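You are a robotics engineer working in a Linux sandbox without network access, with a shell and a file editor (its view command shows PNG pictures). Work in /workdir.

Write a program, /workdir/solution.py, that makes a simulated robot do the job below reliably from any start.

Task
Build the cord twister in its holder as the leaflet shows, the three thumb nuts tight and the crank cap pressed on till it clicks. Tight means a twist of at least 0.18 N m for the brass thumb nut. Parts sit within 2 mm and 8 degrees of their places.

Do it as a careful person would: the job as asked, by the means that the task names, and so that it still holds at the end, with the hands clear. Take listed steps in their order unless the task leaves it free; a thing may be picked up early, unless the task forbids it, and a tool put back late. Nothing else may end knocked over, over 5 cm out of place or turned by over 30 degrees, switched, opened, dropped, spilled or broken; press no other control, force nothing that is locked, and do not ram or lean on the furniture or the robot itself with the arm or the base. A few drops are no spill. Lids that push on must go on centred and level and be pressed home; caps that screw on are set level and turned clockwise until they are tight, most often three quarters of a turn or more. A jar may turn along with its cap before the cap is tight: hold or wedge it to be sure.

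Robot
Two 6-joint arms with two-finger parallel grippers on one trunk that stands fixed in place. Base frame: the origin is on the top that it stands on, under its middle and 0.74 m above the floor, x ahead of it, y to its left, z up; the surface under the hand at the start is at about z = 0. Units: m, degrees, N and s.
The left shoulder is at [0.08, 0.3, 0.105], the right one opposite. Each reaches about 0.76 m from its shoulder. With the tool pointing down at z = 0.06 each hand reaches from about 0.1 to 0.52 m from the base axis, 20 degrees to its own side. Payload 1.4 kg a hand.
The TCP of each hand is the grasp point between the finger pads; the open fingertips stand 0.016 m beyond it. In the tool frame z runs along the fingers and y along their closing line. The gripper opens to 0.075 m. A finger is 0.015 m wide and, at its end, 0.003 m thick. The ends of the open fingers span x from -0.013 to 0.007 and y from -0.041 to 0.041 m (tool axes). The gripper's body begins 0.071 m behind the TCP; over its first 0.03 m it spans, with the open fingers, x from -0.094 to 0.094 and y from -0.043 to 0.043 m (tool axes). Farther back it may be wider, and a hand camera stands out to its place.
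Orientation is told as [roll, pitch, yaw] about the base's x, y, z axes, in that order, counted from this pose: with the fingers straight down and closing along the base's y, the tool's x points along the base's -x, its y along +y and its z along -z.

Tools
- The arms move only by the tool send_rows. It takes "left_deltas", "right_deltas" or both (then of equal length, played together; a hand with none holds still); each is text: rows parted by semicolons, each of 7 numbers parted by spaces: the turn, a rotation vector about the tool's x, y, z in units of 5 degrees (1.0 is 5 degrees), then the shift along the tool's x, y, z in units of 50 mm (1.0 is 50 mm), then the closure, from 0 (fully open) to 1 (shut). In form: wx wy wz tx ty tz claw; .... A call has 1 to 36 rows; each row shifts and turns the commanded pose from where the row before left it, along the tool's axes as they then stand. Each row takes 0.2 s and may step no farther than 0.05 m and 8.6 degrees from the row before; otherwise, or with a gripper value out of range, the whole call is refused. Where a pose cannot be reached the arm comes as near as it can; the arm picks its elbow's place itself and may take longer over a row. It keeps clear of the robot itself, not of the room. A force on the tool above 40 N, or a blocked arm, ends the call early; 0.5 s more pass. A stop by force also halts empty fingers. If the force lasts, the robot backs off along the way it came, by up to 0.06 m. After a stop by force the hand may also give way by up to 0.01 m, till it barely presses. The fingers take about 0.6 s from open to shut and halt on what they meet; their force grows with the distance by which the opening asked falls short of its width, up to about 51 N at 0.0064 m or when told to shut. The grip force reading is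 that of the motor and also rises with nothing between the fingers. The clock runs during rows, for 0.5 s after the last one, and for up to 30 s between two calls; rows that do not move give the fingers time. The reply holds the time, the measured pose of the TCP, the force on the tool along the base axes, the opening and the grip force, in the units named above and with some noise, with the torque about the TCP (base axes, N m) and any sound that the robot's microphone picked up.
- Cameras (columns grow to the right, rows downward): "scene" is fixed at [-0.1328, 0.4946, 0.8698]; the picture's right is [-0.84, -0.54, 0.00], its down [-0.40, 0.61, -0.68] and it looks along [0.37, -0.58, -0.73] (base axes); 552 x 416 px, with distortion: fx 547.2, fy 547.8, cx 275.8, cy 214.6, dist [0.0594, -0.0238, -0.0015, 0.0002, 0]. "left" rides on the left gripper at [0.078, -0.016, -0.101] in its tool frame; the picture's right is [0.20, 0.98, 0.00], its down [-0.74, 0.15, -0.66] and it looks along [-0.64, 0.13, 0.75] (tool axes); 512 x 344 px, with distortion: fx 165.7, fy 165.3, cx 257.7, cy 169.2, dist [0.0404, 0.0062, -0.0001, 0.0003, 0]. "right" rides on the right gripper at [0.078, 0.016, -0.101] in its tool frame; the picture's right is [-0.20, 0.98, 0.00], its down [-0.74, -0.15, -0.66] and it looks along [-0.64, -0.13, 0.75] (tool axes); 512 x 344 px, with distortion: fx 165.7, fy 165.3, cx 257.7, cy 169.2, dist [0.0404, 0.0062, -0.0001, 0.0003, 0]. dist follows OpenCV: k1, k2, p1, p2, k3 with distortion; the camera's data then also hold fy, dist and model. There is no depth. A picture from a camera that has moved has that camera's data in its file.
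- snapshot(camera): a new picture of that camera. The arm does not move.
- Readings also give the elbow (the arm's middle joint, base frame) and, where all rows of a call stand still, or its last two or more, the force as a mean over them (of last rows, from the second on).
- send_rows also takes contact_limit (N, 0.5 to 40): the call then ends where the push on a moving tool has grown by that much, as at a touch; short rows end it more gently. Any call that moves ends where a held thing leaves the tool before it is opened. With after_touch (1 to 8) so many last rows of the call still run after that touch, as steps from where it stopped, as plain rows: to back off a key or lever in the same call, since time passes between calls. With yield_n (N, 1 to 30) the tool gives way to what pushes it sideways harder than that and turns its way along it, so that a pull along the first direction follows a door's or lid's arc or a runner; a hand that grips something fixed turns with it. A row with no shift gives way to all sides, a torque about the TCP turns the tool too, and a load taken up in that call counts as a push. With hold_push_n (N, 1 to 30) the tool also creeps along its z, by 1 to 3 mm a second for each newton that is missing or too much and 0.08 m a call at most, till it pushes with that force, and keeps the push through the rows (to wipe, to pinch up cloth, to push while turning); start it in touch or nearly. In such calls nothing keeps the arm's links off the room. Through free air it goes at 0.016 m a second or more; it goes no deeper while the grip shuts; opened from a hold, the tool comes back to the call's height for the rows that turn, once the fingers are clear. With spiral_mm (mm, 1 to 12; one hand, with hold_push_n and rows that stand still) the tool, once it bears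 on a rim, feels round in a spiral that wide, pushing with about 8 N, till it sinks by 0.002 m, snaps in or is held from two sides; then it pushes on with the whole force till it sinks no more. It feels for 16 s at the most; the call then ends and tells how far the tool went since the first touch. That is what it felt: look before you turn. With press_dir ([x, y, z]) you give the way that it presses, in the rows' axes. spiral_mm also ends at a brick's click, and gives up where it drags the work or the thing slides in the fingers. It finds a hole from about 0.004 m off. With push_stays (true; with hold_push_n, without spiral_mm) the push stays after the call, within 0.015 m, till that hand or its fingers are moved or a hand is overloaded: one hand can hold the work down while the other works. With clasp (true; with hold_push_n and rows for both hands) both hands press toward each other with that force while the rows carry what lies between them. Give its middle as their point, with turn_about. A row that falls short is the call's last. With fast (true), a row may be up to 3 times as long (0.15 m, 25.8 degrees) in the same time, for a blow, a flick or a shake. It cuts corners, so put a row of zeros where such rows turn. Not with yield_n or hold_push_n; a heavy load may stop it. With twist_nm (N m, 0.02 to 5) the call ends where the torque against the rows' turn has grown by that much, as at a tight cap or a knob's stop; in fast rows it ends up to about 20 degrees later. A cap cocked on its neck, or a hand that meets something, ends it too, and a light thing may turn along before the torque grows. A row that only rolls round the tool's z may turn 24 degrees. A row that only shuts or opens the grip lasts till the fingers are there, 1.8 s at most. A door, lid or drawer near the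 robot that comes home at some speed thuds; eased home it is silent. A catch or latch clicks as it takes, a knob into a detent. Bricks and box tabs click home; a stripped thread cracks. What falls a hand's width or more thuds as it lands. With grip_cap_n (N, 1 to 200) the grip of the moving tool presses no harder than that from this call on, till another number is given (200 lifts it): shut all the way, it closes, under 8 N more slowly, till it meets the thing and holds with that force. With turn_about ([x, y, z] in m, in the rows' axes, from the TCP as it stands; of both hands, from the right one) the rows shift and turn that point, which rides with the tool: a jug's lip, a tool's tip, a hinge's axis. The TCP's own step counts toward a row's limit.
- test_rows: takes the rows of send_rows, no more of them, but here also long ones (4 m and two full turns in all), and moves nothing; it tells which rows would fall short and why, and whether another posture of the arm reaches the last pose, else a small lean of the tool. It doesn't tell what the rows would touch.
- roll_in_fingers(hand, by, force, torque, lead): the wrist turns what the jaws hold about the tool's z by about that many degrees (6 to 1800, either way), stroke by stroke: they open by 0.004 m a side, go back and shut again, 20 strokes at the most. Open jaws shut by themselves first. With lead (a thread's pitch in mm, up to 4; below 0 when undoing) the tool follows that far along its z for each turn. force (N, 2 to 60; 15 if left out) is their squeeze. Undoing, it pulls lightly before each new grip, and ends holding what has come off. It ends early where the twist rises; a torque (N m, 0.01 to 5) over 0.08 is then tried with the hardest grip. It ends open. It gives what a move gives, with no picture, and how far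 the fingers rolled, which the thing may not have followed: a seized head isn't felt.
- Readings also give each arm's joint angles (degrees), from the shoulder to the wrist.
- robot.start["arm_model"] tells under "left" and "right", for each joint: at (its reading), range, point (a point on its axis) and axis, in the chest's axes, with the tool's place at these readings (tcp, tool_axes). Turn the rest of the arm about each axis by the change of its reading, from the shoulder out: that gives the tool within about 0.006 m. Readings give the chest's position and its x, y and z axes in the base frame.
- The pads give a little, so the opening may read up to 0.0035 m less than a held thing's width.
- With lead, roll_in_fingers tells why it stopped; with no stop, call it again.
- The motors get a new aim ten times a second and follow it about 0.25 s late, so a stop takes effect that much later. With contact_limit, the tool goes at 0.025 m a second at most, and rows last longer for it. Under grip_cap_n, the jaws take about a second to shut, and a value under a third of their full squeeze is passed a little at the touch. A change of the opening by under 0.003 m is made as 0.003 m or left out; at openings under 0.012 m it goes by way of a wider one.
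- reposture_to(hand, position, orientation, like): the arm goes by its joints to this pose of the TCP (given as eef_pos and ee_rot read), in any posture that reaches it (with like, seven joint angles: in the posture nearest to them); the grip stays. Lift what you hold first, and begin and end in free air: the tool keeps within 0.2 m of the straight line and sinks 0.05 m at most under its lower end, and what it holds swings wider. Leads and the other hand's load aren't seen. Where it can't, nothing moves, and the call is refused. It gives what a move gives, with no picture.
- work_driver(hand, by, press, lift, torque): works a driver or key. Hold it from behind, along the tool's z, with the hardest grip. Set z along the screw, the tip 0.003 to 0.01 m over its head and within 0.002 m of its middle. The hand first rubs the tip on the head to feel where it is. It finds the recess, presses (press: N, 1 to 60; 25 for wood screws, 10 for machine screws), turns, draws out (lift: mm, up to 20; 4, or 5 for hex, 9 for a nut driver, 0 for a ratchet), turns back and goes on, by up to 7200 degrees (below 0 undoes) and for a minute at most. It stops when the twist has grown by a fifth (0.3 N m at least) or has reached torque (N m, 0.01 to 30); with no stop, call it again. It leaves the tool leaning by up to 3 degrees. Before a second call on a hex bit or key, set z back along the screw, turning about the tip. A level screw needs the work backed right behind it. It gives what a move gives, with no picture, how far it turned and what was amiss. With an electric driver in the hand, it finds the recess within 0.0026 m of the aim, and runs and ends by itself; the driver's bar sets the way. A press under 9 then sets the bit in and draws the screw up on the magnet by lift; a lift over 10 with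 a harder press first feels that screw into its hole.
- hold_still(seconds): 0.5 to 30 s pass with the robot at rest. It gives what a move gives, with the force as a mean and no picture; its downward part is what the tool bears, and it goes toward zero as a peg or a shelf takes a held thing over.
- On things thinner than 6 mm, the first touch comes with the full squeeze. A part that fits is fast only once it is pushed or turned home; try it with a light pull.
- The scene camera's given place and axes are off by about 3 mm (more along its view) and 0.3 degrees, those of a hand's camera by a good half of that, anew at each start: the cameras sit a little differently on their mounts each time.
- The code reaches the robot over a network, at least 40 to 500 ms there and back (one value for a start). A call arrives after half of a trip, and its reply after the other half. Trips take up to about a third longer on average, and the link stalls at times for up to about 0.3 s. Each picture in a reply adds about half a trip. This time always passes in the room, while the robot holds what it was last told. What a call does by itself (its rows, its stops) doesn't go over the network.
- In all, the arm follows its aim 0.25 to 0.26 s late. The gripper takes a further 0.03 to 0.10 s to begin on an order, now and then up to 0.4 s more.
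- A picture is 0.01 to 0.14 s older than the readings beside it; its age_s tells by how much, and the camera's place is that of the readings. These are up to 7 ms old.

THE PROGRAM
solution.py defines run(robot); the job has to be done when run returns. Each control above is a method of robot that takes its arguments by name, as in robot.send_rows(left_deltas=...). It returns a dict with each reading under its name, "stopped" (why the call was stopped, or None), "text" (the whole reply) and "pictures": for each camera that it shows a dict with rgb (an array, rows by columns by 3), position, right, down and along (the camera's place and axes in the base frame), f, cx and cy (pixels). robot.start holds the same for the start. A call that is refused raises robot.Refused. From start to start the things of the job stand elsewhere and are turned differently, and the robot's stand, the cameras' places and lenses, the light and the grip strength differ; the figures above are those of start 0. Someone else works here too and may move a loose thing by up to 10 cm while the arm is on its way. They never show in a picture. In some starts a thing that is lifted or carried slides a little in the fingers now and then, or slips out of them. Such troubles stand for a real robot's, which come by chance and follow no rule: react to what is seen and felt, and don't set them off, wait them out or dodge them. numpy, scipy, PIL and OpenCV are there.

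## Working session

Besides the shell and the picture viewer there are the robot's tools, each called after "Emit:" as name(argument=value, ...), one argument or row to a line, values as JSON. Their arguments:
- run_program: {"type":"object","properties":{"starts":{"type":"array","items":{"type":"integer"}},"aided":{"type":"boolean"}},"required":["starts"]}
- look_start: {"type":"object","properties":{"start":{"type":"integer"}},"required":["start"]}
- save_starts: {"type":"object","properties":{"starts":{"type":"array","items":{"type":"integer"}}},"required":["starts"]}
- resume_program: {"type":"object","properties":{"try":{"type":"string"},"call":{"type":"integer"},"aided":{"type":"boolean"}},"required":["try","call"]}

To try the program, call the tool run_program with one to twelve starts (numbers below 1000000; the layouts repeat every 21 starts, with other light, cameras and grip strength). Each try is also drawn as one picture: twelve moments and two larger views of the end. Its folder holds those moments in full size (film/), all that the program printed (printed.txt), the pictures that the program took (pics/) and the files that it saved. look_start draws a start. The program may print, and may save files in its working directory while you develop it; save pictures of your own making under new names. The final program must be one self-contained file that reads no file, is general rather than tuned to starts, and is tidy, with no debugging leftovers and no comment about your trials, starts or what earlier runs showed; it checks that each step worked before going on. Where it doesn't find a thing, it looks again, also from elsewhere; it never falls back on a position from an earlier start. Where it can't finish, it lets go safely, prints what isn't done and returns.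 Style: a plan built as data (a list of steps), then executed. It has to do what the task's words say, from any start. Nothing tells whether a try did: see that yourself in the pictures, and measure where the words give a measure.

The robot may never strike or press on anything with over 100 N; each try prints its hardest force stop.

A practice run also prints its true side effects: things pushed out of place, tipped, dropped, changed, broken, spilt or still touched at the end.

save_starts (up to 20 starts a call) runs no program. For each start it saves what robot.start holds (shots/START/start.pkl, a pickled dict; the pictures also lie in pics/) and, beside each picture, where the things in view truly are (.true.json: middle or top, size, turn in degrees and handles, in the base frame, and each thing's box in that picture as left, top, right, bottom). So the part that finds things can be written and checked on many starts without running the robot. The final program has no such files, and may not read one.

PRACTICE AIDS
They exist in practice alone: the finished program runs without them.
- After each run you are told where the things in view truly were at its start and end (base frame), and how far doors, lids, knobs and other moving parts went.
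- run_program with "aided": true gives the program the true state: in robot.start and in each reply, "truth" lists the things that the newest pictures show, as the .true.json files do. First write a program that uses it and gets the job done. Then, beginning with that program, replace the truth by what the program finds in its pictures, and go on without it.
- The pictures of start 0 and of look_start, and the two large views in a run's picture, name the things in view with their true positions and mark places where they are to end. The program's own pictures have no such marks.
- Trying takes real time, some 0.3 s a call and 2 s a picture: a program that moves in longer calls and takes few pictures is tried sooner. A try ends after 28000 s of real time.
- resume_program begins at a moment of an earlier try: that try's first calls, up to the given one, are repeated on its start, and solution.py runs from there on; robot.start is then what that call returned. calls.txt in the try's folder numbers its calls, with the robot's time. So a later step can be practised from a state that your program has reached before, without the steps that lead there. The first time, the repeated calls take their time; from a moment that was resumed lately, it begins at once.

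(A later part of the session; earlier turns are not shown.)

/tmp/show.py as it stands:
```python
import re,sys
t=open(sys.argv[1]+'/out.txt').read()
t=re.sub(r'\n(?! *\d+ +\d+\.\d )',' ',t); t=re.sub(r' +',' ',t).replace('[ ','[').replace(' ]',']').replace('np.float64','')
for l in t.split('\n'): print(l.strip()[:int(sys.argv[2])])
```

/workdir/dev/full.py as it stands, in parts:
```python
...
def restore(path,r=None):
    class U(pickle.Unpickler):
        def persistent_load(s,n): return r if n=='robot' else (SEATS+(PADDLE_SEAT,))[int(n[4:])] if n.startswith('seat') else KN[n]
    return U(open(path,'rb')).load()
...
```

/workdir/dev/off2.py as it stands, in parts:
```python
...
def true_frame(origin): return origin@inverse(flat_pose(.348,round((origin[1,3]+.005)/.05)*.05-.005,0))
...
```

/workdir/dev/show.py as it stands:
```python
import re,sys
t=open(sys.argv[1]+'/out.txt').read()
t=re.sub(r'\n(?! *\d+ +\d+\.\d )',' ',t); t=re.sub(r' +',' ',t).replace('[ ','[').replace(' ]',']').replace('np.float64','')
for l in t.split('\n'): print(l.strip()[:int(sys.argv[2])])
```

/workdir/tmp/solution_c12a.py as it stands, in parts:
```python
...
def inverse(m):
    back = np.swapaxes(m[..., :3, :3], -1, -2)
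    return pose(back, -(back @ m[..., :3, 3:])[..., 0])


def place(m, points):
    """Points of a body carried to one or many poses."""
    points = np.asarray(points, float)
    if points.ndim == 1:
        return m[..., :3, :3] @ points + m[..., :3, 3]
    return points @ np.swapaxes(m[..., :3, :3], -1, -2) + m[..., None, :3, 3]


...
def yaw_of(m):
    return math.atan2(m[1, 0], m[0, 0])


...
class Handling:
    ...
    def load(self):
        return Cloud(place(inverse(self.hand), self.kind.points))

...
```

View /workdir/runs/047_start107/shots.png

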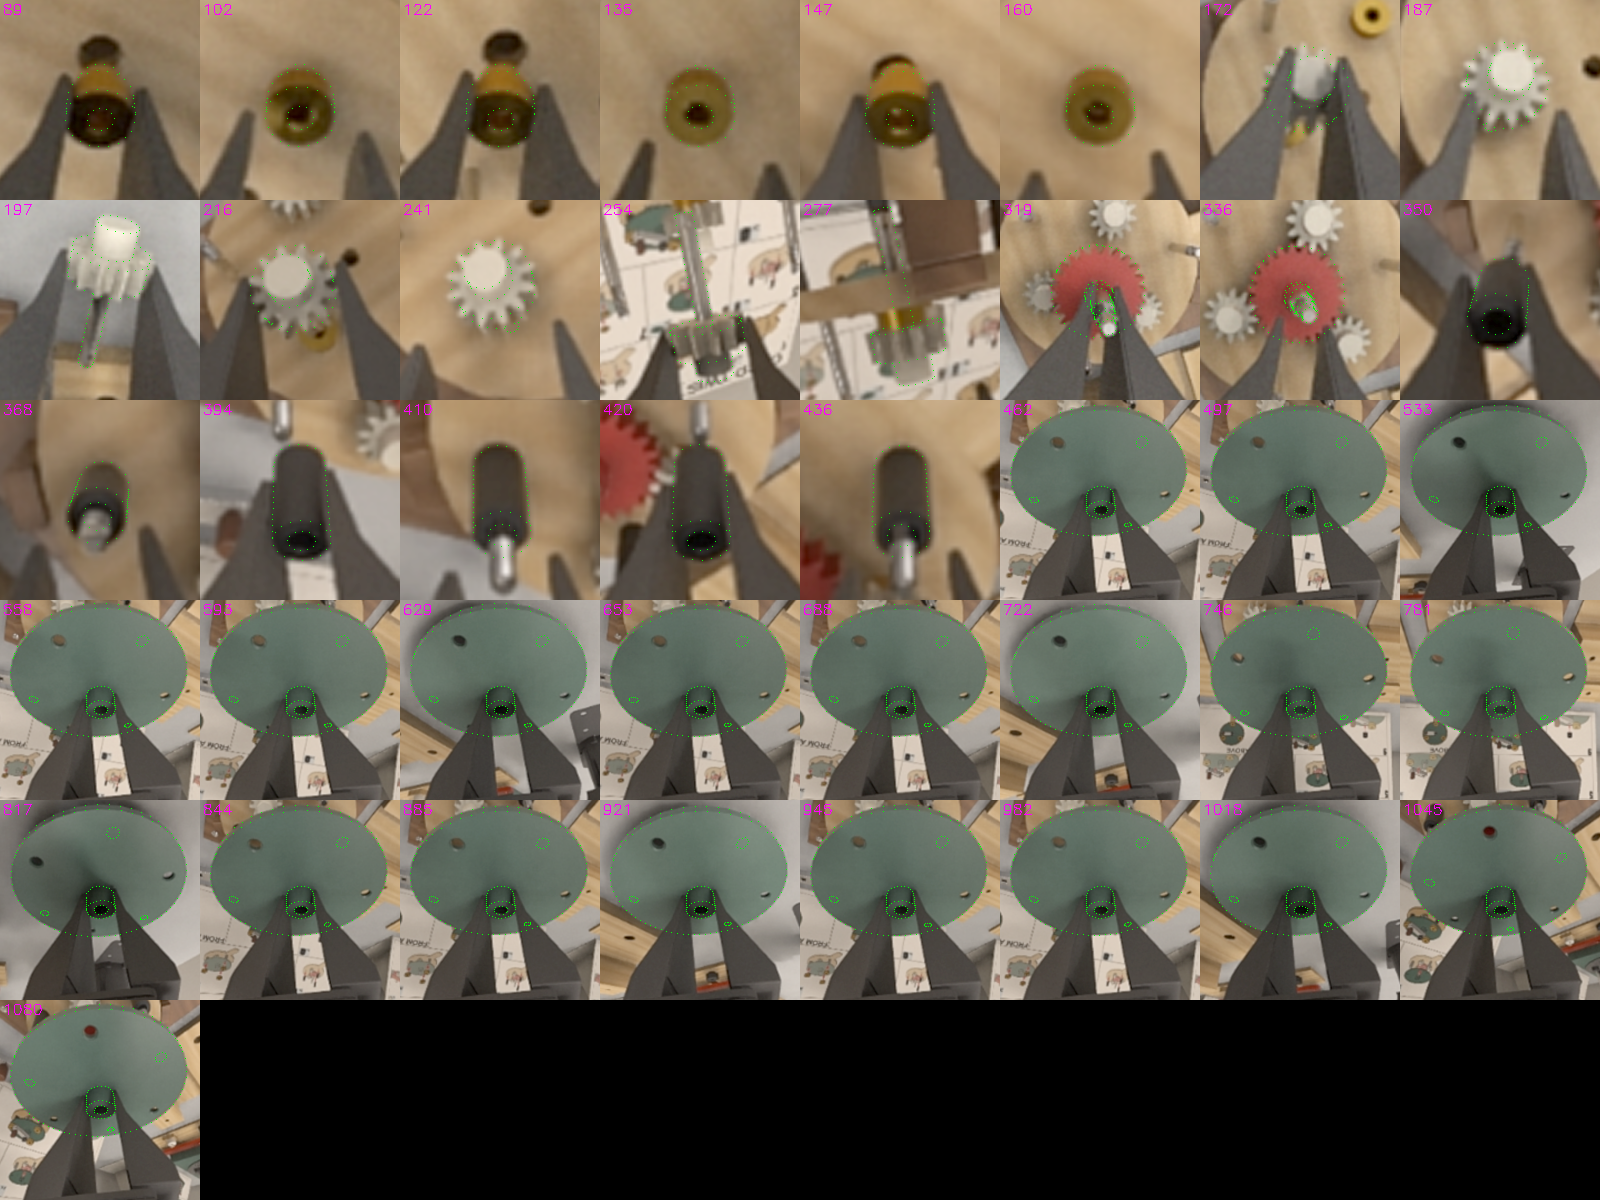

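```bash
cd /workdir; export OMP_NUM_THREADS=1 OPENBLAS_NUM_THREADS=1; python dev/show.py runs/047_start120 420 | grep -vE ' miss |open_end|regrip|phase|measure|stir|HOME|confirm|grasp ov' | grep -E "search|nut|SHOVE|inspect" | cut -c1-520 | head -40; echo; python dev/show.py runs/047_start123 420 | grep -E "search|spacer|SHOVE|inspect|STEP" | cut -c1-520 | head -70
```

```text
74 165.7 search 34 73s new ['bush[136 -2 9] t0 s0.79', 'drive[65 110 21] t0 s0.74', 'nut[149 -80 8] t0 s0.78', 'cover[90 -289 13] t6 s0.85', 'pinion[120 117 18] t89 s0.64', 'spacer[-203 -167 14] t179 s0.85', 'pinion[-211 174 14] t90 s0.79', 'spacer[92 -106 14] t179 s0.66', 'pinion[-225 -16 16] t73 s0.77', 'spacer[-101 -194 22] t0 s0.78', 'crank[-98 -303 26] t0 s0.62', 'bush[-59 297 9] t0 s0.71', 'nut[-230 -211 8] t0 
81 214.9 search 3 3s new ['nut[-28 -14 18] t0 s0.69'] missing []
81 214.9 cost nut[-28 -14 18] t0 s0.69 0 False 20.0
98 265.5 search 4 0s new [] missing []
102 279.0 inspect drive[65 110 21] t0 s0.74 -> drive[64 110 21] t1 s0.79 T[-0.8 -0.1 -0.9] t0 2s
102 279.0 cost nut[-28 -14 18] t0 s0.84 0 True 20.0
102 279.0 PLAN nut[-28 -14 18] t0 s0.84 left c3.9 g26 o34 [4. -0. 22.] leans 29 29 to [15 222 44] t0 relay 2s
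120 311.3 laid nut[15 221 51] t0 s0.93 True T[0.4 -0.4 -0.3] t0
363 758.6 inspect pinion[-195 284 15] t66 s0.47 -> pinion[-196 284 16] t72 s0.82 T[-5.8 -0.9 0.9] t74 4s
459 924.3 inspect spacer[-204 -168 14] t0 s0.85 -> None None 1s
467 941.7 search 4 5s new ['spacer[-183 -255 14] t179 s0.90'] missing []
554 1081.4 inspect cover[90 -288 13] t6 s0.85 -> cover[90 -289 12] t5 s0.83 T[0. 0.8 0.] t6 2s
614 1162.5 STEP s17 thumb nut 1 on its stud cpu168
614 1162.5 PLAN nut[13 221 51] t0 s0.93 right c-0.2 g26 o40 [-2. -0. 23.] leans 7 7 to [26 45 98] t0 direct 0s
641 1198.6 TROUBLE thumb nut 1 on its stud: poked
647 1213.7 STEP s18 thumb nut 2 on its stud cpu170
647 1213.7 PLAN nut[148 -79 8] t0 s0.78 right c-0.4 g26 o40 [2. -0. 23.] leans 7 7 to [26 -45 98] t0 direct 0s
678 1256.1 STEP s19 thumb nut 3 on its stud cpu172
678 1256.1 PLAN NONE nut[-230 -212 8] t0 s0.72 direct 6s
678 1256.1 SHOVE nut[-230 -212 8] t0 s0.72 ('right', array([-6.1, -29.4, 0.])) 3s
691 1292.3 inspect nut[-236 -241 8] t0 s0.47 -> nut[-236 -237 8] t0 s0.83 T[1.8 -0.5 0.] t0 2s
691 1292.3 PLAN NONE nut[-236 -237 8] t0 s0.83 direct 5s
691 1292.3 SHOVE nut[-236 -237 8] t0 s0.83 ('right', array([36.6, 34.1, 0.])) 2s
703 1326.3 inspect nut[-200 -203 8] t0 s0.47 -> nut[-228 -203 8] t0 s0.78 T[0.2 0.1 0.] t0 2s
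703 1326.3 PLAN NONE nut[-228 -203 8] t0 s0.78 direct 4s
703 1326.3 SHOVE nut[-228 -203 8] t0 s0.78 ('right', array([-8.3, 23.6, 0.])) 4s
715 1363.4 inspect nut[-236 -179 8] t0 s0.47 -> nut[-236 -182 8] t0 s0.70 T[1.3 0.1 0.] t0 1s
715 1363.4 PLAN NONE nut[-236 -182 8] t0 s0.70 direct 4s
715 1363.4 SHOVE nut[-236 -182 8] t0 s0.70 None 2s
715 1363.4 TROUBLE thumb nut 3 on its stud: a brass thumb nut cannot be reached where it lies
715 1363.4 PLAN NONE nut[-236 -182 8] t0 s0.70 direct 4s
715 1363.4 SHOVE nut[-236 -182 8] t0 s0.70 None 2s
715 1363.4 TROUBLE thumb nut 3 on its stud: a brass thumb nut cannot be reached where it lies
715 1363.4 PLAN NONE nut[-236 -182 8] t0 s0.70 direct 4s
715 1363.4 SHOVE nut[-236 -182 8] t0 s0.70 None 1s
715 1363.4 TROUBLE thumb nut 3 on its stud: a brass thumb nut cannot be reached where it lies
715 1363.4 PLAN NONE nut[-236 -182 8] t0 s0.70 direct 4s
715 1363.4 SHOVE nut[-236 -182 8] t0 s0.70 None 1s
715 1363.4 TROUBLE thumb nut 3 on its stud: a brass thumb nut cannot be reached where it lies
715 1363.4 PLAN NONE nut[-236 -182 8] t0 s0.70 direct 4s

0 0.0 STEP s0 survey the table cpu0
74 181.4 STEP s1 find the parts cpu18
80 227.1 inspect spacer[166 280 7] t89 s0.45 -> None None 4s
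80 227.1 search 34 85s new ['cover[94 -195 14] t0 s0.81', 'pinion[-22 101 18] t74 s0.63', 'nut[145 -26 8] t0 s0.84', 'bush[-185 169 9] t0 s0.74', 'pinion[-193 20 16] t73 s0.77', 'spacer[-152 -301 14] t179 s0.85', 'pinion[113 312 16] t72 s0.79', 'drive[174 297 22] t0 s0.74', 'spacer[-112 -206 22] t0 s0.83', 'nut[-116 -105 9] t15 s0.70', 'cap[46 -296 6] t0 s0.89', 'bush[-176 -50 9] t0 s0.62', 'bush[-207 -155 9] t0 s0.6
86 245.4 search 3 8s new ['nut[-119 -93 14] t64 s0.49', 'spacer[-153 -279 14] t179 s0.51'] missing []
86 245.4 STEP s2 lift the paddle off parts under it cpu113
104 304.4 search 4 0s new [] missing []
104 304.4 STEP s3 clear the holder cpu117
113 330.9 inspect pinion[-22 101 18] t74 s0.63 -> pinion[-21 102 16] t85 s0.66 T[1.7 1.2 3.] t80 8s
133 380.6 inspect pinion[-21 102 16] t85 s0.47 -> pinion[-51 108 16] t77 s0.66 T[0. 0.4 0.5] t79 8s
151 413.9 STEP s4 paddle in its holder cpu137
171 473.8 STEP s5 find the other parts cpu140
171 473.8 STEP s6 bush 1 cpu140
175 489.3 inspect bush[-178 -50 9] t0 s0.62 -> bush[-177 -50 9] t0 s0.78 T[-2.3 1.3 0.3] t0 1s
200 530.6 STEP s7 bush 2 cpu143
223 566.1 STEP s8 bush 3 cpu145
247 603.0 STEP s9 pinion 1 cpu147
284 680.9 STEP s10 pinion 2 cpu149
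317 742.4 STEP s11 pinion 3 cpu151
478 1054.4 STEP s12 drive gear cpu160
483 1069.4 inspect drive[171 298 22] t0 s0.74 -> drive[172 297 20] t0 s0.74 T[-2.6 -1.1 -1.6] t0 3s
536 1169.3 STEP s13 spacer 1 cpu166
548 1207.6 inspect spacer[-154 -278 14] t179 s0.51 -> None None 2s
564 1266.6 inspect spacer[-171 -321 7] t90 s0.33 -> None None 5s
564 1266.6 search 4 20s new [] missing ['spacer']
564 1266.6 PLAN spacer[-153 -301 14] t0 s0.85 right c0.1 g14 o28 [-4. -0. 28.] leans 14 14 to [26 45 59] t0 direct 0s
592 1316.0 STEP s14 spacer 2 cpu191
592 1316.0 PLAN spacer[-113 -205 22] t0 s0.83 right c-0.0 g14 o28 [2. -0. 27.] leans 7 7 to [26 -45 59] t0 direct 0s
622 1363.5 TROUBLE spacer 2: poked
628 1378.4 STEP s15 spacer 3 cpu192
634 1393.8 search 3 2s new [] missing ['spacer']
640 1412.9 search 3 5s new [] missing ['spacer']
646 1435.3 search 3 2s new [] missing ['spacer']
652 1456.9 search 3 7s new [] missing ['spacer']
659 1489.9 search 3 5s new [] missing ['spacer']
674 1551.5 inspect spacer[60 -298 24] t37 s0.33 -> None None 5s
674 1551.5 search 3 14s new [] missing ['spacer']
680 1566.6 search 3 7s new [] missing ['spacer']
687 1591.9 search 3 6s new [] missing ['spacer']
694 1620.1 search 3 6s new [] missing ['spacer']
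700 1642.0 search 3 9s new [] missing ['spacer']
710 1685.7 inspect spacer[43 -300 19] t90 s0.38 -> None None 2s
710 1685.7 search 3 13s new [] missing ['spacer']
724 1732.4 inspect spacer[-128 2 17] t89 s0.32 -> None None 6s
724 1732.4 search 3 10s new [] missing ['spacer']
739 1782.8 inspect spacer[25 64 90] t31 s0.31 -> None None 5s
739 1782.8 search 3 8s new [] missing ['spacer']
753 1833.3 inspect spacer[-11 100 17] t41 s0.36 -> None None 4s
753 1833.3 search 3 14s new [] missing ['spacer']
759 1853.1 search 3 5s new [] missing ['spacer']
774 1908.4 inspect spacer[35 -325 7] t89 s0.31 -> None None 5s
774 1908.4 search 3 12s new [] missing ['spacer']
780 1923.7 search 3 8s new [] missing ['spacer']
786 1947.5 search 3 3s new [] missing ['spacer']
800 1994.6 inspect spacer[-85 -24 38] t21 s0.41 -> None None 5s
800 1994.6 search 3 10s new [] missing ['spacer']
814 2041.1 inspect spacer[-84 -91 20] t41 s0.44 -> None None 4s
814 2041.1 search 3 10s new [] missing ['spacer']
820 2064.2 search 3 3s new [] missing ['spacer']
826 2083.5 search 3 6s new [] missing ['spacer']
841 2141.0 inspect spacer[45 105 24] t74 s0.32 -> None None 4s
841 2141.0 search 3 9s new [] missing ['spacer']
848 2162.8 search 3 8s new [] missing ['spacer']
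855 2198.0 search 3 4s new [] missing ['spacer']
870 2257.5 inspect spacer[170 -330 7] t89 s0.33 -> None None 4s
870 2257.5 search 3 14s new [] missing ['spacer']
876 2273.6 search 3 7s new [] missing ['spacer']
887 2324.0 inspect spacer[-251 278 12] t58 s0.37 -> None None 1s
887 2324.0 search 3 6s new [] missing ['spacer']
894 2350.4 search 3 5s new [] missing ['spacer']
```

```bash
cd /workdir; sed -n 140,266p src/k_plan.py; cat src/g_paddle.py
```

```text
            second = max(second, tightness(arm.clearance(arm.joints(tool), self.solids, width)[0]))
        self.ways[pinch, frame] = empty, laden
        self.costs[pinch, frame] += (first + second) / 2 - 0.5

    def best(self, other):
        """The best pinch and frame together with the holds at the move's other end; None if that took more checking."""
        total = self.costs + other.costs.min(1, keepdims=True)
        best = np.unravel_index(total.argmin(), total.shape)
        if best in self.ways or total[best] == np.inf:
            return best
        if self.openings[best]:
            self.check_ways(*best)
        else:
            total[(self.openings > 0) | (self.grips != self.grips[best[0]])[:, None]] = np.inf
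            self.check_room(*np.unravel_index(np.argsort(total, None, "stable")[:min(64, np.isfinite(total).sum())], total.shape))
        return None


def least_cost(take, bring):
    return (take.costs.min(1) + bring.costs.min(1)).min()


def best_move(part, takes, brings, limit=np.inf):
    """The cheapest move, given each arm's holds at both ends; None if there is none under the limit."""
    for _ in range(300):
        take, bring = min(zip(takes, brings), key=lambda ends: least_cost(*ends))
        if least_cost(take, bring) >= limit:
            return None
        first = take.best(bring)
        last = first and bring.best(take)
        if last and first[0] == last[0]:
            return Move(take.arm, part, take.grips[first[0]], take.hands[first[0]], least_cost(take, bring), take.frames[first[1]],
                        take.openings[first], *take.ways[first], bring.frames[last[1]], bring.ways[last][0])
    return None


class Planner:
    """Finds moves for one part among the things on the bench."""

    def __init__(self, bench, part, solids=None, arms=None):
        self.bench, self.part, self.kind, self.arms = bench, part, part.kind, arms or bench.free_arms
        self.solids = bench.solids(part) if solids is None else solids
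        self.takes = self.holds(like_frames(part.kind, part.frame))
        for holds in self.takes:
            holds.shun(bench.failed_grasps)

    def holds(self, frames, rise=None, sweep=0):
        return [Holds(arm, self.kind, frames, self.solids, rise, sweep) for arm in self.arms]

    def pick_up(self):
        return best_move(self.part, self.takes, self.takes)

    def grasp_cost(self):
        move = self.pick_up()
        return move.cost / 2 if move else 20

    def shove(self):
        """A push with closed fingers that gives the part more room: the arm, the tool's four poses, and the part's shift."""
        part, solids, draw = self.part, self.solids, self.bench.random.uniform
        offsets, cloud, best = place(part.frame, self.kind.points) - part.heart, Cloud(self.kind.points), (np.inf, None)
        for way in heading(draw(0, 1) + np.arange(12) * 30 * DEG):
            room = cloud.clearance(shifted(part.frame, (np.arange(0, 51, 5)[:, None] * way + 3 * UP) * MM), solids)
            shift = 5 * MM * (np.cumprod(room > min(room[0], MM) - 1.5 * MM).sum() - 1) * way
            rotations = tool_rotation(draw(-math.pi, math.pi, 1500), draw(-0.9, 0.9, 1500), draw(-0.7, 0.7, 1500))
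            tips = pose(rotations, part.heart + max(offsets[:, 2].min() + 6 * MM, -4 * MM) * UP - 16 * MM * rotations[..., 2])
            start = shifted(tips, ((offsets @ way).min() - draw(4, 12, (1500, 1)) * MM) * way)
            end = shifted(tips, shift - (self.kind.lead.span + 4) * MM * way)
            tools = np.stack([shifted(start, APPROACH * UP), start, end, shifted(end, APPROACH * UP - 3 * MM * way)], 1)
            for arm in self.arms if norm(shift) > 12 * MM else []:
                costs = awkwardness(arm, tools).max(1)
                some = np.argsort(costs)[:min(150, np.isfinite(costs).sum())]
                q = arm.joints(tools[some])
                way_down = np.linspace(q[:, 0], q[:, 1], 3), np.r_[solids, part.solids]
                way_on = np.concatenate([np.linspace(q[:, 1], q[:, 2], 4), q[None, :, 3]]), solids
                costs = costs[some] + sum(tightness(arm.clearance(path, things, 0).reshape(path.shape[:2]).min(0)) for path, things in (way_down, way_on))
                if len(some) and costs.min() < best[0]:
                    cost = costs.min() + Planner(self.bench, Part(self.kind, shifted(part.frame, shift)), solids).grasp_cost() - 40 * norm(shift) + 2
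                    best = min(best, (cost, (arm, tools[some[costs.argmin()]], shift)), key=lambda choice: choice[0])
        return best[1]

    def towards(self, seat, at_once=True):
        """The next move that takes the part towards a seat, and whether it ends there.

        Where no single grasp serves well, the part is first put down elsewhere, turned so that the next grasp does.
        """
        part, takes = self.part, self.takes
        seats = self.holds(seat.frames(self.bench.origin), seat.rise * MM, seat.sweep * DEG)
        best = best_move(part, takes, seats) if at_once else None
        direct, limit = True, best.cost - 2.5 if best else np.inf
        if limit < 1.5:
            return best, direct
        stops = [[self.holds(like_frames(self.kind, frame, 8 if abs(frame[2, 2]) > 0.9 else 2), rise) for rise in (RELAY_RISE, None)]
                 for frame in self.bench.resting_places(part)]

        def onward(stop):
            unturned = abs(stop[1][0].frames[0, 2, 2] - part.frame[2, 2]) < 0.15
            ease = min(np.sort(holds.costs.min(1))[:60].clip(0, 5).mean() for holds in stop[1])
            return min(min(map(least_cost, stop[1], seats)), 9 + 2 * ease + 8 * unturned * part.relays)

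        for _ in range(min(25, len(stops))):
            bounds = [min(map(least_cost, takes, stop[0])) + onward(stop) for stop in stops]
            if min(bounds) >= limit - 0.3:
                break
            stop = stops.pop(np.argmin(bounds))
            move = best_move(part, takes, stop[0], limit - onward(stop))
            if move:
                best_move(part, stop[1], seats, limit - move.cost)
                if move.cost + onward(stop) < limit:
                    best, direct, limit = move, False, move.cost + onward(stop)
        return best, direct


def widest_stroke(arm, part, solids):
    """How an arm can best turn a nut on its stud: the move that begins a stroke, and the stroke's angle."""
    best, frames = (None, 0), part.frame @ spins(72)
    for lean in (-13, -6, -20, 0):
        rotation = axis_turn(1, lean * DEG) @ TOOL_DOWN
        hand = pose(rotation, (13 * UP - 8 * rotation[:, 2]) * MM)
        q = arm.joints(shifted(frames @ hand, np.array([0, 20])[:, None, None] * MM * UP))
        free = (arm.slack(q).min(0) > 5 * DEG) & (arm.clearance(np.nan_to_num(q[0]), solids, NUT_OPENING) > MM)
        runs, count = ndimage.label(np.tile(free, 2))
        for run in (np.flatnonzero(runs == k + 1) for k in range(count)):
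            angle = (len(run) - 1) // 6 * 30 * DEG
            if angle > best[1]:
                start = frames[run[len(run) // 2 + round(angle / DEG / 10)] % 72]
                best = Move(arm, part, NUT.grips[0], hand, 0, start, NUT_OPENING, 20 * MM * UP, None, start, 20 * MM * UP), angle
    return best


# ---------------------------------------------------------------- the paddle and its holder

DECK, DECK_RADIUS = 59, 68
BUSH_HOLES = 36 * heading(np.radians([0, 120, -120]))[:, :2]
STUDS = 52 * heading(np.radians([60, -60, 180]))[:, :2]
RACK_SPOTS = np.array([(15, 167, 44), (15, 222, 44)])
TABLE = block(WORLD, (-200, 900), (-900, 900), (-100, 0))
LEAFLET = pose(axis_turn(1, 29 * DEG), (0.18, 0, 0))
DECK_HOLES = [(at, 6) for at in BUSH_HOLES] + [((0, 0), 4.2)]


def mosaic(views, grid, channel):
    """The mean of a colour measure over the views that show each point of a grid."""
    total, count = np.zeros(grid.shape[:-1]), np.zeros(grid.shape[:-1])
    for view in views:
        pixels = view.project(grid)
        weight = view.shows(pixels) * (view.local(grid)[..., 2] > 0) / norm(grid - view.eye) ** 4
        total += weight * channel(sample(view.rgb, pixels))
        count += weight
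    return (total / np.maximum(count, 1e-9)).astype(np.float32)


def find_paddle(views, lowest=DECK - 18, askew=28):
    """The paddle's frame, found as a light wooden disc with holes; and how well it matches."""
    step = 3 * MM
    patch = level_grid((-27 * step, 27.5 * step), (-27 * step, 27.5 * step), step) / MM
    best = -1, None
    for height in np.arange(lowest, DECK + 19, 6) * MM:
        grid = level_grid((0.14, 0.56), (-0.5, 0.3), step, height) if askew < 90 else level_grid((0, 0.65), (-0.65, 0.5), step, height)
        wood = mosaic(views, grid, lambda image: image[..., 0] - image[..., 2])
        for yaw in np.radians(np.arange(-askew, askew + 1, 4)):
            at = (patch @ axis_turn(2, yaw))[..., :2]
            light = np.maximum(np.clip((DECK_RADIUS - norm(at)) / 4 + 0.5, 0, 1), (at[..., 0] < 0) & (np.abs(at[..., 1]) < 15))
            holes = sum(np.clip((radius - norm(at - middle)) / 4 + 0.5, 0, 1) for middle, radius in DECK_HOLES)
            match = cv2.matchTemplate(wood, (light - 2 * holes).astype(np.float32), cv2.TM_CCOEFF_NORMED)
            i, j = np.unravel_index(match.argmax(), match.shape)
            if match[i, j] > best[0]:
                best = match[i, j], flat_pose(*grid[i + 27, j + 27, :2], yaw, height - DECK * MM)
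    return best[1], best[0]


def holder_solids(frame):
    legs = [block(frame @ flat_pose(0, 0, angle), (58, 79), (-9.5, 9.5), (10, 56)) for angle in np.radians([60, -60, 150, -150])]
    return legs + [block(frame, (-125, 90), (-85, 85), (0, 10)), block(frame, (-122, -100), (-26, 26), (10, DECK))]


def find_leaflet(views, frame):
    """How far to the left of the holder the leaflet's middle stands (mm), by the two dark prints in its lowest row."""
    across, up = np.meshgrid(np.arange(-400, 400, 4), np.arange(48, 84, 6), indexing="ij")
    white = mosaic(views, place(frame @ LEAFLET, np.stack([0 * up, across, up], -1) * MM), lambda image: image.min(-1)).mean(1)
    along = np.arange(-200, 201, 4)
    prints = (np.abs(along + 125) < 22) | (np.abs(along - 17) < 40)
    return across[np.correlate(white, prints.mean() - prints).argmax() + len(along) // 2, 0]


def room_solids(frame, leaflet=0):
    """The robot's own stand, the leaflets and the neighbouring kits."""
    leaflets = frame @ LEAFLET
    feet = [solid for y in (300, -300) for solid in (post(WORLD, 48, (0, 140), (60, y)), block(WORLD, (22, 98), (y - 102, y + 102), (0, 8)))]
    return feet + [post(WORLD, 42, (0, 900)), post(WORLD, 65, (0, 50)),
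                   block(leaflets, (0, 100), (leaflet - 222, leaflet + 222), (0, 400)), block(leaflets, (0, 100), (410, 900), (0, 400)),
                   block(frame, (-120, 160), (360, 460), (0, 8)), block(frame, (-120, 160), (367, 455), (0, 30)),
                   block(frame, (-110, 165), (476, 900), (0, 60)), block(frame, (-100, 150), (500, 900), (0, 170)),
                   block(frame, (-130, 300), (-900, -375), (0, 35)), block(frame, (170, 300), (-900, -400), (0, 400))]


def paddle_edges(frame):
    """Points and tangents of the edges of the paddle's top; the wood lies to their left."""
    rim = circle(DECK_RADIUS * MM, 90, (0, 0, DECK * MM))
    pieces = [[column[rim[0][:, 0] > -64 * MM] for column in rim]]
    for at, radius in DECK_HOLES:
        points, tangents = circle(radius * MM, 16, np.array([*at, DECK - 0.3]) * MM)
        pieces.append((points, -tangents))
    for side in (1, -1):
        pieces.append(polyline(np.array([(-72, 15 * side, DECK), (-112, 15 * side, DECK)])[::side] * MM, 5 * MM))
    points, tangents = joined(pieces)
    return place(frame, points), tangents @ frame[:3, :3].T


def paddle_equations(view, frame, solids, tolerance):
    """Equations for a nudge of the view that puts the paddle's edges where the picture shows them."""
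    points, tangents = paddle_edges(frame)
    seen = in_sight(solids, view.eye, points) & (view.local(points)[:, 2] > 0.03) & (norm(points - view.eye) < 0.36)
    seen &= view.shows(view.project(points))
    rows, misses, _ = edge_equations(view, points[seen], tangents[seen], tolerance, darkening)
    return np.c_[-rows, np.cross(rows, points[seen] - view.eye)], misses
```

```bash
cd /workdir; export OMP_NUM_THREADS=1 OPENBLAS_NUM_THREADS=1; cat > tmp/t111.py <<'E'
import sys;sys.path.insert(0,'/workdir/dev')
from full import *
for run in sys.argv[1:]:
    run='runs/047_start'+run
    job=restore(run+'/last.pkl')['job']; P_=pickle.load(open(run+'/pics.pkl','rb')); M=true_frame(job.origin)
    seen={}
    for d in P_:
        for t in d['truth'] or []:
            if t['name'] in('spacer','brass thumb nut') and 'centre' in t:
                p=np.rint(place(inverse(job.origin),place(M,t['centre']))/MM/6).astype(int)*6
                seen.setdefault((t['name'],tuple(p.tolist()),t.get('tilt')//20*20),[]).append(d['call'])
    print(run,job.origin[:3,3]/MM,yaw_of(job.origin)/DEG)
    for k,v in seen.items(): print('  ',k,len(v),v[:6],v[-1])
E
python tmp/t111.py 123 120 | grep -v ', 1 \[' | awk '{print}' | cut -c1-150 | head -90; ls -d runs/*start{39,60,81,102,36,57,78,99} 2>/dev/null
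```

```text
runs/047_start123 [349.9 -56.6   0. ] -0.003587382092608429
   ('spacer', (-150, -300, 12), 0) 200 [4, 6, 8, 10, 12, 14] 569
   ('spacer', (-108, -204, 24), 0) 207 [4, 6, 8, 10, 12, 14] 597
   ('brass thumb nut', (144, -24, 6), 0) 415 [4, 6, 8, 10, 12, 14] 1049
   ('brass thumb nut', (-114, -102, 12), 0) 415 [4, 6, 8, 10, 12, 14] 1049
   ('brass thumb nut', (-12, 12, 18), 0) 107 [8, 56, 60, 67, 82, 84] 1042
   ('spacer', (36, -12, 24), 0) 77 [60, 71, 98, 100, 102, 104] 1044
   ('spacer', (30, 42, 132), 0) 2 [576, 578] 578
   ('spacer', (30, 42, 126), 0) 1 [580] 580
   ('spacer', (24, 48, 114), 0) 1 [582] 582
   ('spacer', (24, 48, 72), 0) 211 [588, 592, 597, 606, 608, 610] 1049
   ('spacer', (30, -48, 138), 0) 1 [606] 606
   ('spacer', (30, -48, 126), 0) 1 [608] 608
   ('spacer', (24, -48, 126), 0) 1 [610] 610
   ('spacer', (24, -48, 114), 0) 1 [612] 612
   ('spacer', (24, -48, 72), 0) 204 [618, 622, 624, 626, 628, 630] 1049
runs/047_start120 [ 349.4 -155.4    0. ] -0.4965352092466079
   ('spacer', (90, -108, 12), 0) 161 [4, 6, 8, 10, 12, 14] 525
   ('spacer', (-204, -168, 12), 0) 139 [4, 6, 8, 10, 12, 14] 451
   ('spacer', (-102, -192, 24), 0) 154 [4, 6, 8, 10, 12, 14] 497
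   ('brass thumb nut', (150, -78, 6), 0) 205 [4, 6, 8, 10, 12, 14] 650
   ('brass thumb nut', (-228, -210, 6), 0) 70 [6, 8, 22, 24, 26, 28] 643
   ('brass thumb nut', (-24, -12, 18), 0) 12 [33, 56, 76, 79, 81, 84] 105
   ('brass thumb nut', (18, 222, 66), 0) 1 [114] 114
   ('brass thumb nut', (18, 222, 48), 0) 149 [120, 124, 136, 138, 140, 143] 619
   ('spacer', (-180, -252, 12), 0) 8 [455, 457, 459, 461, 463, 465] 469
   ('spacer', (30, 42, 126), 0) 2 [478, 482] 482
   ('spacer', (24, 42, 126), 0) 1 [480] 480
   ('spacer', (30, 42, 114), 0) 1 [484] 484
   ('spacer', (30, 42, 72), 0) 14 [490, 494, 497, 506, 508, 510] 540
   ('spacer', (30, -48, 126), 0) 1 [506] 506
   ('spacer', (24, -48, 126), 0) 2 [508, 510] 510
   ('spacer', (24, -48, 114), 0) 1 [512] 512
   ('spacer', (24, -48, 72), 0) 48 [518, 522, 525, 534, 536, 538] 715
   ('spacer', (-48, 0, 126), 0) 1 [534] 534
   ('spacer', (-54, 0, 126), 0) 2 [536, 538] 538
   ('spacer', (-48, 0, 120), 0) 1 [540] 540
   ('spacer', (-54, 0, 72), 0) 55 [546, 550, 552, 554, 557, 566] 715
   ('spacer', (24, 42, 72), 0) 40 [546, 550, 552, 554, 557, 566] 715
   ('spacer', (24, 48, 72), 0) 15 [596, 598, 600, 602, 604, 608] 637
   ('spacer', (24, -42, 72), 0) 14 [596, 598, 600, 602, 604, 608] 634
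   ('brass thumb nut', (24, 48, 120), 0) 1 [628] 628
   ('brass thumb nut', (24, 42, 120), 0) 2 [630, 632] 632
   ('brass thumb nut', (30, 42, 114), 0) 1 [634] 634
   ('brass thumb nut', (24, 42, 108), 0) 21 [637, 641, 643, 645, 647, 650] 715
   ('brass thumb nut', (24, -48, 114), 0) 2 [659, 665] 665
   ('brass thumb nut', (24, -48, 120), 0) 2 [661, 663] 663
   ('brass thumb nut', (24, -48, 108), 0) 11 [667, 669, 671, 674, 678, 689] 715
   ('brass thumb nut', (-240, -240, 6), 0) 2 [689, 691] 691
   ('brass thumb nut', (-228, -204, 6), 0) 2 [701, 703] 703
   ('brass thumb nut', (-234, -180, 6), 0) 2 [713, 715] 715
runs/041_start36
runs/041_start39
runs/043_start57
runs/043_start60
runs/044_start60
```

```bash
cd /workdir; export OMP_NUM_THREADS=1 OPENBLAS_NUM_THREADS=1; for r in 041_start36 043_start57; do python dev/show.py runs/$r 420 | grep -E "nut\[-2|SHOVE|END|FAILED" | cut -c1-220 | tail -8; done; cat src/e_arm.py; sed -n 1,200p src/d_shapes.py | sed -n 60,151p
```

```text
74 171.2 search 34 88s new ['drive[65 110 21] t0 s0.72', 'nut[149 -80 8] t0 s0.85', 'bush[136 -2 9] t0 s0.86', 'cover[90 -291 12] t5 s0.85', 'pinion[121 117 18] t89 s0.62', 'spacer[92 -106 14] t0 s0.66', 'spacer[-203 -16
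83 226.0 search 4 3s new ['nut[-28 -12 18] t0 s0.65'] missing []
83 226.0 cost nut[-28 -12 18] t0 s0.65 0 False 20.0
156 464.0 FAILED it went wrong too often
156 464.0 END False cpu136 rss519
183 544.1 END True cpu91 rss233


# ---------------------------------------------------------------- moving an arm

class Trouble(Exception):
    """Something went otherwise than planned; the step may be tried again."""


class Unfinished(Exception):
    """The job cannot go on."""


ROW_SHIFT, ROW_TURN = 0.05, 5 * DEG
STIFFNESS = np.array([80.0, 80, 80, 10, 10, 10])


def between(a, b, shift=0.01, angle=4 * DEG):
    """Poses on the straight way from a to b, without a."""
    step = difference(b, a)
    count = max(1, math.ceil(norm(step[:3]) / shift), math.ceil(norm(step[3:]) / angle))
    return np.array([nudged(a, step * (k + 1) / count) for k in range(count)])


def joint_steps(a, b, angle=3 * DEG):
    return np.linspace(a, b, 2 + int(np.abs(b - a).max() / angle))[1:]


class Arm(Body):
    """An arm's readings, the pose it was last told to take, and its basic moves."""

    def __init__(self, robot, side):
        super().__init__(side, robot.start)
        self.limits[2, 0] = 25 * DEG
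        self.robot, self.claw, self.trim, self.held = robot, 0.0, np.zeros(3), None
        self.random, self.clicked, self.balked = np.random.default_rng(1), False, None
        self.parked = np.radians((-45 * self.sign, -40, 118, 50, 0, 0))
        upper_arm = (chain(self.parked)[1][:2] + self.foot) * (1, -1, 1)
        self.hull = np.concatenate([skin(corners, 35) for corners, _ in hand_pieces(0.03, self.sign)[-4:]])
        feet = [block(WORLD, (48, 70), (y - 69, y + 69), (0, 56), 34) for y in (300, -300)] + [post(WORLD, 59, (0, 128), self.foot[:2] / MM)]
        self.barred = np.array([*feet, rod(*upper_arm, 80), post(WORLD, 85, (0, 140), upper_arm[0, :2] / MM)])
        self.note(robot.start)
        self.command = self.read

    def note(self, reply):
        self.read = self.read_pose(reply)
        self.q = self.told_joints(self.read)
        self.opening = reply[self.side + "_opening"]
        self.twist = reply[self.side + "_ft_torque"][2]
        self.reply = self.listen(reply)

    def listen(self, reply):
        self.clicked |= bool(re.search("heard.*(snap|click)", reply.get("text", "")))
        return reply

    @property
    def tool(self):
        return self.true_pose(self.q)

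    def play(self, steps, **options):
        """Sends poses, in the terms of the readings, and finger openings as rows. Gives why it stopped early, if it did."""
        rows, poses = [], []
        for step in steps:
            if np.isscalar(step):
                self.claw, step = 1 - min(step, OPEN) / OPEN, self.command
            for told in between(self.command, step, 0.048, (25 if options.get("fast") else 8.4) * DEG):
                way, self.command = inverse(self.command) @ told, told
                poses.append(told)
                rows.append(" ".join(f"{value:.5f}" for value in (*turn_vector(way[:3, :3]) / ROW_TURN, *way[:3, 3] / ROW_SHIFT, self.claw)))
        for first in range(0, len(rows), 36):
            try:
                self.note(self.robot.send_rows(**{self.side + "_deltas": ";".join(rows[first:first + 36])}, **options))
            except self.robot.Refused as refusal:
                raise Unfinished(f"a move was refused: {refusal}") from None
            barred = re.search(r"row (\d+): the arm would meet", self.reply["text"])
            self.balked = self.told_joints(poses[first + int(barred[1]) - 1]) if barred else None
            if self.reply["stopped"] or "out of reach" in self.reply["text"]:
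                self.command = self.read
                return self.reply["stopped"] or "out of reach"
        return None

    def move(self, steps, **options):
        stopped = self.play(steps, **options)
        if stopped:
            raise Trouble(f"the {self.side} arm was {stopped.split(';')[0]}")

    def follow(self, corners, solids=None, load=None, rest=0):
        """Moves through joint positions, the slower the nearer things are, since the arm cuts corners."""
        told = [self.command]
        for a, b in zip([self.told_joints(self.command), *corners], corners):
            q = joint_steps(a, b, 0.25 * DEG)
            room = np.full(len(q), Cloud.FAR) if solids is None else np.repeat(self.clearance(q[::8], solids, load=load), 8)
            paces = np.maximum(ndimage.minimum_filter1d(room, 33) / Cloud.FAR, 0.55) ** 2
            fine = self.told_pose(q)
            for here, beyond, pace in zip(fine, fine[1:], paces):
                step = difference(beyond, told[-1])
                if norm(step[:3]) > 0.042 * pace or norm(step[3:]) > 8 * DEG * math.sqrt(pace):
                    told.append(here)
            told.append(fine[-1])
        self.move(told[1:] + told[-1:] * rest)
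        self.trim = np.zeros(3)

    def travel(self, goal, solids, load=None, rest=0):
        self.follow(self.route(goal, solids, load), solids, load, rest)

    def aim(self, tool, push=(0, 0, 0), point=(0, 0, 0)):
        """The pose to ask for so that the soft joints rest at a true pose while a point of the tool pushes.

        At the end of the arm's reach the tool leans outward about that point.
        """
        tool = shifted(tool, self.trim)
        outward = np.cross(unit((tool[:3, 3] - self.foot) * (1, 1, 0)), UP)
        for lean in np.arange(0, 16) * DEG:
            q = self.joints(turned_about(tool, place(tool, point), lean * outward))
            points, axes, told = joint_axes(q)
            q = q + dot(axes, np.cross(place(told, point) - points, push)) / STIFFNESS
            q[4:] = np.clip(q[4:], *self.limits[4:].T)
            if self.slack(q) >= 0:
                return self.told_pose(q)
        raise Trouble(f"out of the {self.side} arm's reach")

    def glide(self, tool, stride=8 * MM, rest=0, **load):
        """Moves straight to a true pose."""
        goal = self.aim(tool, **load)
        self.move([*between(self.command, goal, stride), *[goal] * rest])

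    def settle(self, tool, within=0.8 * MM, point=(0, 0, 0), tries=3):
        """Moves to a true pose and makes up for the joints' friction until a point of the tool is there."""
        self.glide(tool, rest=1)
        for _ in range(tries):
            miss = place(tool, point) - place(self.tool, point)
            if norm(miss) < within:
                break
            self.trim = self.trim + 0.7 * miss
            self.glide(tool)

    def set_jaws(self, opening, **options):
        self.play([opening], **options)

    def look(self):
        view = View(self.listen(self.robot.snapshot(camera=self.side))["pictures"][self.side], self)
        view.q, view.pose = self.q, self.mount
        cover_up(view, [skin(corners, 10) for corners, _ in hand_pieces(self.opening, self.sign)[:-2]], 4)
        view.pose = self.camera(self.q)
        return view

    def solids(self):
        """The arm with the room that the robot keeps around it."""
        tool, (shoulder, elbow, pitch, cross) = self.true_chain(self.q)
        solids = np.array(hand_solids(tool, self.opening, self.sign) + [rod(shoulder, elbow, 50), rod(elbow, pitch, 50), rod(pitch, cross, 45)])
        solids[:, 14:] += 20 * MM
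        return list(solids)

    def clearance(self, q, solids, opening=None, load=None):
        """The room around the arm, its hand and a load (a cloud in the tool frame) at joint positions."""
        q = np.reshape(q, (-1, 6))
        tool, centres = self.true_chain(q)
        hand = hand_cloud(round((self.opening if opening is None else opening) / MM), self.sign)
        solids = np.r_[np.reshape(solids, (-1, 16)), self.barred]
        shares = np.linspace(0, 1, 7)[:, None]
        links = np.concatenate([centres[:, k, None] * (1 - shares) + centres[:, k + 1, None] * shares for k in (1, 2)], 1)
        own = segment_gap(place(tool, self.hull), centres[:, 0], centres[:, 1]) - 0.036
        room = [hand.clearance(tool, solids), signed_distance(solids, links).min((1, 2), initial=1) - 0.045, own.min(1, initial=1)]
        return np.min(room + ([load.clearance(tool, solids)] if load else []), 0)

    def effort(self, q, start=None):
        return norm((q - (self.q if start is None else start)) * (1.5, 1.5, 1.5, 1, 1, 0.6))

    def route(self, goal, solids, load=None):
        """Joint positions to pass on a clear way to a goal: straight if possible, else lifted or round about."""
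        if self.slack(goal) < 0:
            raise Trouble(f"out of the {self.side} arm's reach")
        ends = np.array([self.q, goal])
        end_room, end_slack = self.clearance(ends, solids, load=load), self.slack(ends).min()

        def clear(q):
            wanted = np.minimum(margin, (end_room - MM + 2.5 * margin * self.effort(q[:, None], ends)).min(1))
            allowed = self.balked is None or self.effort(q, self.balked) >= 0.95 * np.minimum(self.effort(ends, self.balked).min(), 0.3)
            return allowed & (self.clearance(q, solids, load=load) >= wanted) & (self.slack(q) > min(end_slack - DEG, DEG))

        lift = np.array([0, -1, 0, 0, 0, 0]) * DEG
        raised = self.joints(shifted(self.true_pose(ends)[:, None], np.array([[20], [45], [80]]) * MM * UP))
        lifted = np.concatenate([*raised, *(ends[:, None] + np.array([[6], [13], [22], [35]]) * lift)])
        for count, margin in ((0, 26 * MM), (50, 22 * MM), (50, 14 * MM), (200, 9 * MM)):
            draw = self.random.uniform(0, 1, (2, count, 1))
            stops = np.r_[lifted, ends[0] + (ends[1] - ends[0]) * draw[0] + 45 * lift * draw[1] + self.random.normal(0, 16 * DEG, (count, 6))]
            stops = stops[self.slack(stops) > DEG]
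            stops = np.r_[ends, stops[clear(stops)]]
            costs, known = self.effort(stops[:, None], stops) ** (1 + count / 300) + 0.1, set()
            for _ in range(30 + count):
                before, way = sparse.csgraph.dijkstra(costs, indices=1, return_predecessors=True)[1], [0]
                while before[way[-1]] >= 0:
                    way.append(before[way[-1]])
                for a, b in set(zip(way, way[1:])) - known:
                    q = joint_steps(stops[a], stops[b], 2 * DEG)
                    if not all(clear(q[k::3]).all() for k in range(min(3, len(q)))):
                        costs[a, b] = costs[b, a] = 0
                        break
                    known.add((a, b))
                else:
                    if len(way) > 1:
                        return stops[way[1:]]
                    break
        raise Trouble(f"no clear way for the {self.side} arm")

    def viewpoints(self, target, distances, elevations, count=4000):
        """Reachable joint positions from which the camera shows a point, clear of the fingers; and the eyes."""
        draw = self.random.uniform
        back = (axis_turn(2, draw(0, 2 * math.pi, count)) @ axis_turn(1, math.pi / 2 - np.radians(draw(*elevations, count))))
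        off_middle = axis_turn(0, np.radians(draw(-30, -17, count))) @ axis_turn(1, np.radians(draw(-15, 15, count)))
        rotation = back @ TOOL_DOWN @ axis_turn(2, draw(0, 2 * math.pi, count)) @ off_middle
        eyes = target + back[:, :, 2] * draw(*distances, (count, 1))
        q = self.joints(pose(rotation, eyes) @ inverse(self.mount))
        reached = self.slack(q) > 4 * DEG
        return q[reached], eyes[reached]
            frames = solids[solid, :12].reshape(-1, 3, 4) @ some[which]
            local = frames[..., :3] @ self.points[group].transpose(0, 2, 1) + frames[..., 3:]
            fine = solid_depth(solids[solid, None], local.transpose(1, 0, 2)) - self.pads[group]
            np.minimum.at(least, first + which, fine.min(1, initial=self.FAR))
        return least


def frustum(first, second):
    """Corners (2, 2, 2, 3) between two level rectangles, each given as z, x range and y range in mm."""
    return np.array([[[(x, y, z) for y in ys] for x in xs] for z, xs, ys in (first, second)], float) * MM


def skin(corners, spacing):
    """Points on the faces of a frustum."""
    counts = [2 + int(norm(np.diff(corners, axis=k)).max() / (spacing * MM)) for k in range(3)]
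    blends = [np.linspace((1, 0), (0, 1), count) for count in counts]
    points = np.einsum("ia,jb,kc,abcx->ijkx", *blends, corners)
    outer = np.ones(counts, bool)
    outer[1:-1, 1:-1, 1:-1] = False
    return points[outer]


FINGER = ((16, -6.5, 7.5, 2.5), (7, -12.5, 8, 3.5), (-10, -28, 8, 6.5), (-31, -47, 8, 15),
          (-42, -63, 8.5, 19), (-53, -92, 9, 24), (-70, -96, 9, 26))
OPEN = 0.075


def hand_pieces(opening, sign):
    """The hand as frustums in the tool frame, each with its sampling step (mm)."""
    half, pieces = opening / 2 / MM, []
    for side in (1, -1):
        levels = [(z, (back, front), (side * half, side * (half + thick))) for z, back, front, thick in FINGER]
        pieces += [(frustum(a, b), step) for a, b, step in zip(levels, levels[1:], (4, 4, 6, 8, 12, 14))]
    for x, y, z in (((-98, 12), (-46, 46), (-92, -60)), ((-76, -12), (-32, 32), (-205, -92)),
                    ((58, 96), (16 * sign - 20, 16 * sign + 20), (-124, -84)), ((-12, 70), (-12, 20), (-135, -100))):
        pieces.append((frustum((z[0], x, y), (z[1], x, y)), 16))
    return pieces


@functools.lru_cache(maxsize=None)
def hand_cloud(opening_mm, sign):
    skins = [(skin(corners, step), (step - 4) * 0.4 * MM) for corners, step in hand_pieces(opening_mm * MM, sign)]
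    return Cloud(*joined([(points, np.full(len(points), pad)) for points, pad in skins]))


def cover_up(view, outlines, margin):
    """Marks the pixels behind convex point sets as showing nothing of the table."""
    mask = np.zeros(view.open.shape, np.uint8)
    for points in outlines:
        ahead = points[view.local(points)[:, 2] > 0.012]
        if len(ahead) > 2:
            cv2.fillConvexPoly(mask, cv2.convexHull(np.rint(view.project(ahead)).astype(np.int32)), 1)
    view.open &= cv2.dilate(mask, np.ones((2 * margin + 1,) * 2, np.uint8)) == 0


def first_hits(solids, eye, points):
    """Where the sight lines to points first enter each solid: 0 at the eye, 1 at the point, else infinite."""
    solids = np.reshape(solids, (-1, 16))
    frames, radius = solids[:, :12].reshape(-1, 3, 4), solids[:, 15]
    start = frames[:, :, :3] @ eye + frames[:, :, 3]
    way = ((points - eye) @ frames[:, :, :3].reshape(-1, 3).T).reshape(len(points), len(solids), 3) + 1e-12
    spread = (solids[:, 12:15] + radius[:, None] * (1, 1, 0)) / np.abs(way)
    enter, leave = (-start / way - spread).max(-1), (-start / way + spread).min(-1)
    square = dot(way[..., :2], way[..., :2])
    middle = -dot(start[:, :2], way[..., :2]) / square
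    outer = norm(solids[:, 12:14]) + radius
    half = np.sqrt(np.maximum(middle ** 2 - (dot(start[:, :2], start[:, :2]) - outer ** 2) / square, 0))
    enter, leave = np.maximum(enter, middle - half), np.minimum(leave, middle + half)
    return np.where((enter < leave) & (enter > 0), enter, np.inf)


def in_sight(solids, eye, points, depth=0.3 * MM):
    """Whether no solid lies more than a small depth before the points."""
    return (1 - first_hits(solids, eye, points).min(1, initial=np.inf)) * norm(points - eye) < depth


def hand_solids(tool, opening, sign):
    ranges = [np.stack([corners.min((0, 1, 2)), corners.max((0, 1, 2))], 1) for corners, _ in hand_pieces(opening, sign)]
    return [block(tool, *(sides / MM)) for sides in ranges]


def segment_gap(points, a, b):
    """Distances of points (n, k, 3) from segments (n, 3)."""
    way, offset = (b - a)[:, None], points - a[:, None]
    return norm(offset - way * np.clip(dot(offset, way) / dot(way, way), 0, 1)[..., None])


def carried(solids, frames):
    """Solids of a body, carried to one or many poses."""
    moved = solids[:, :12].reshape(-1, 3, 4) @ inverse(frames)[..., None, :, :]
    moved = moved.reshape(moved.shape[:-2] + (12,))
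    return np.concatenate([moved, np.broadcast_to(solids[:, 12:], moved.shape[:-1] + (4,))], -1)
```

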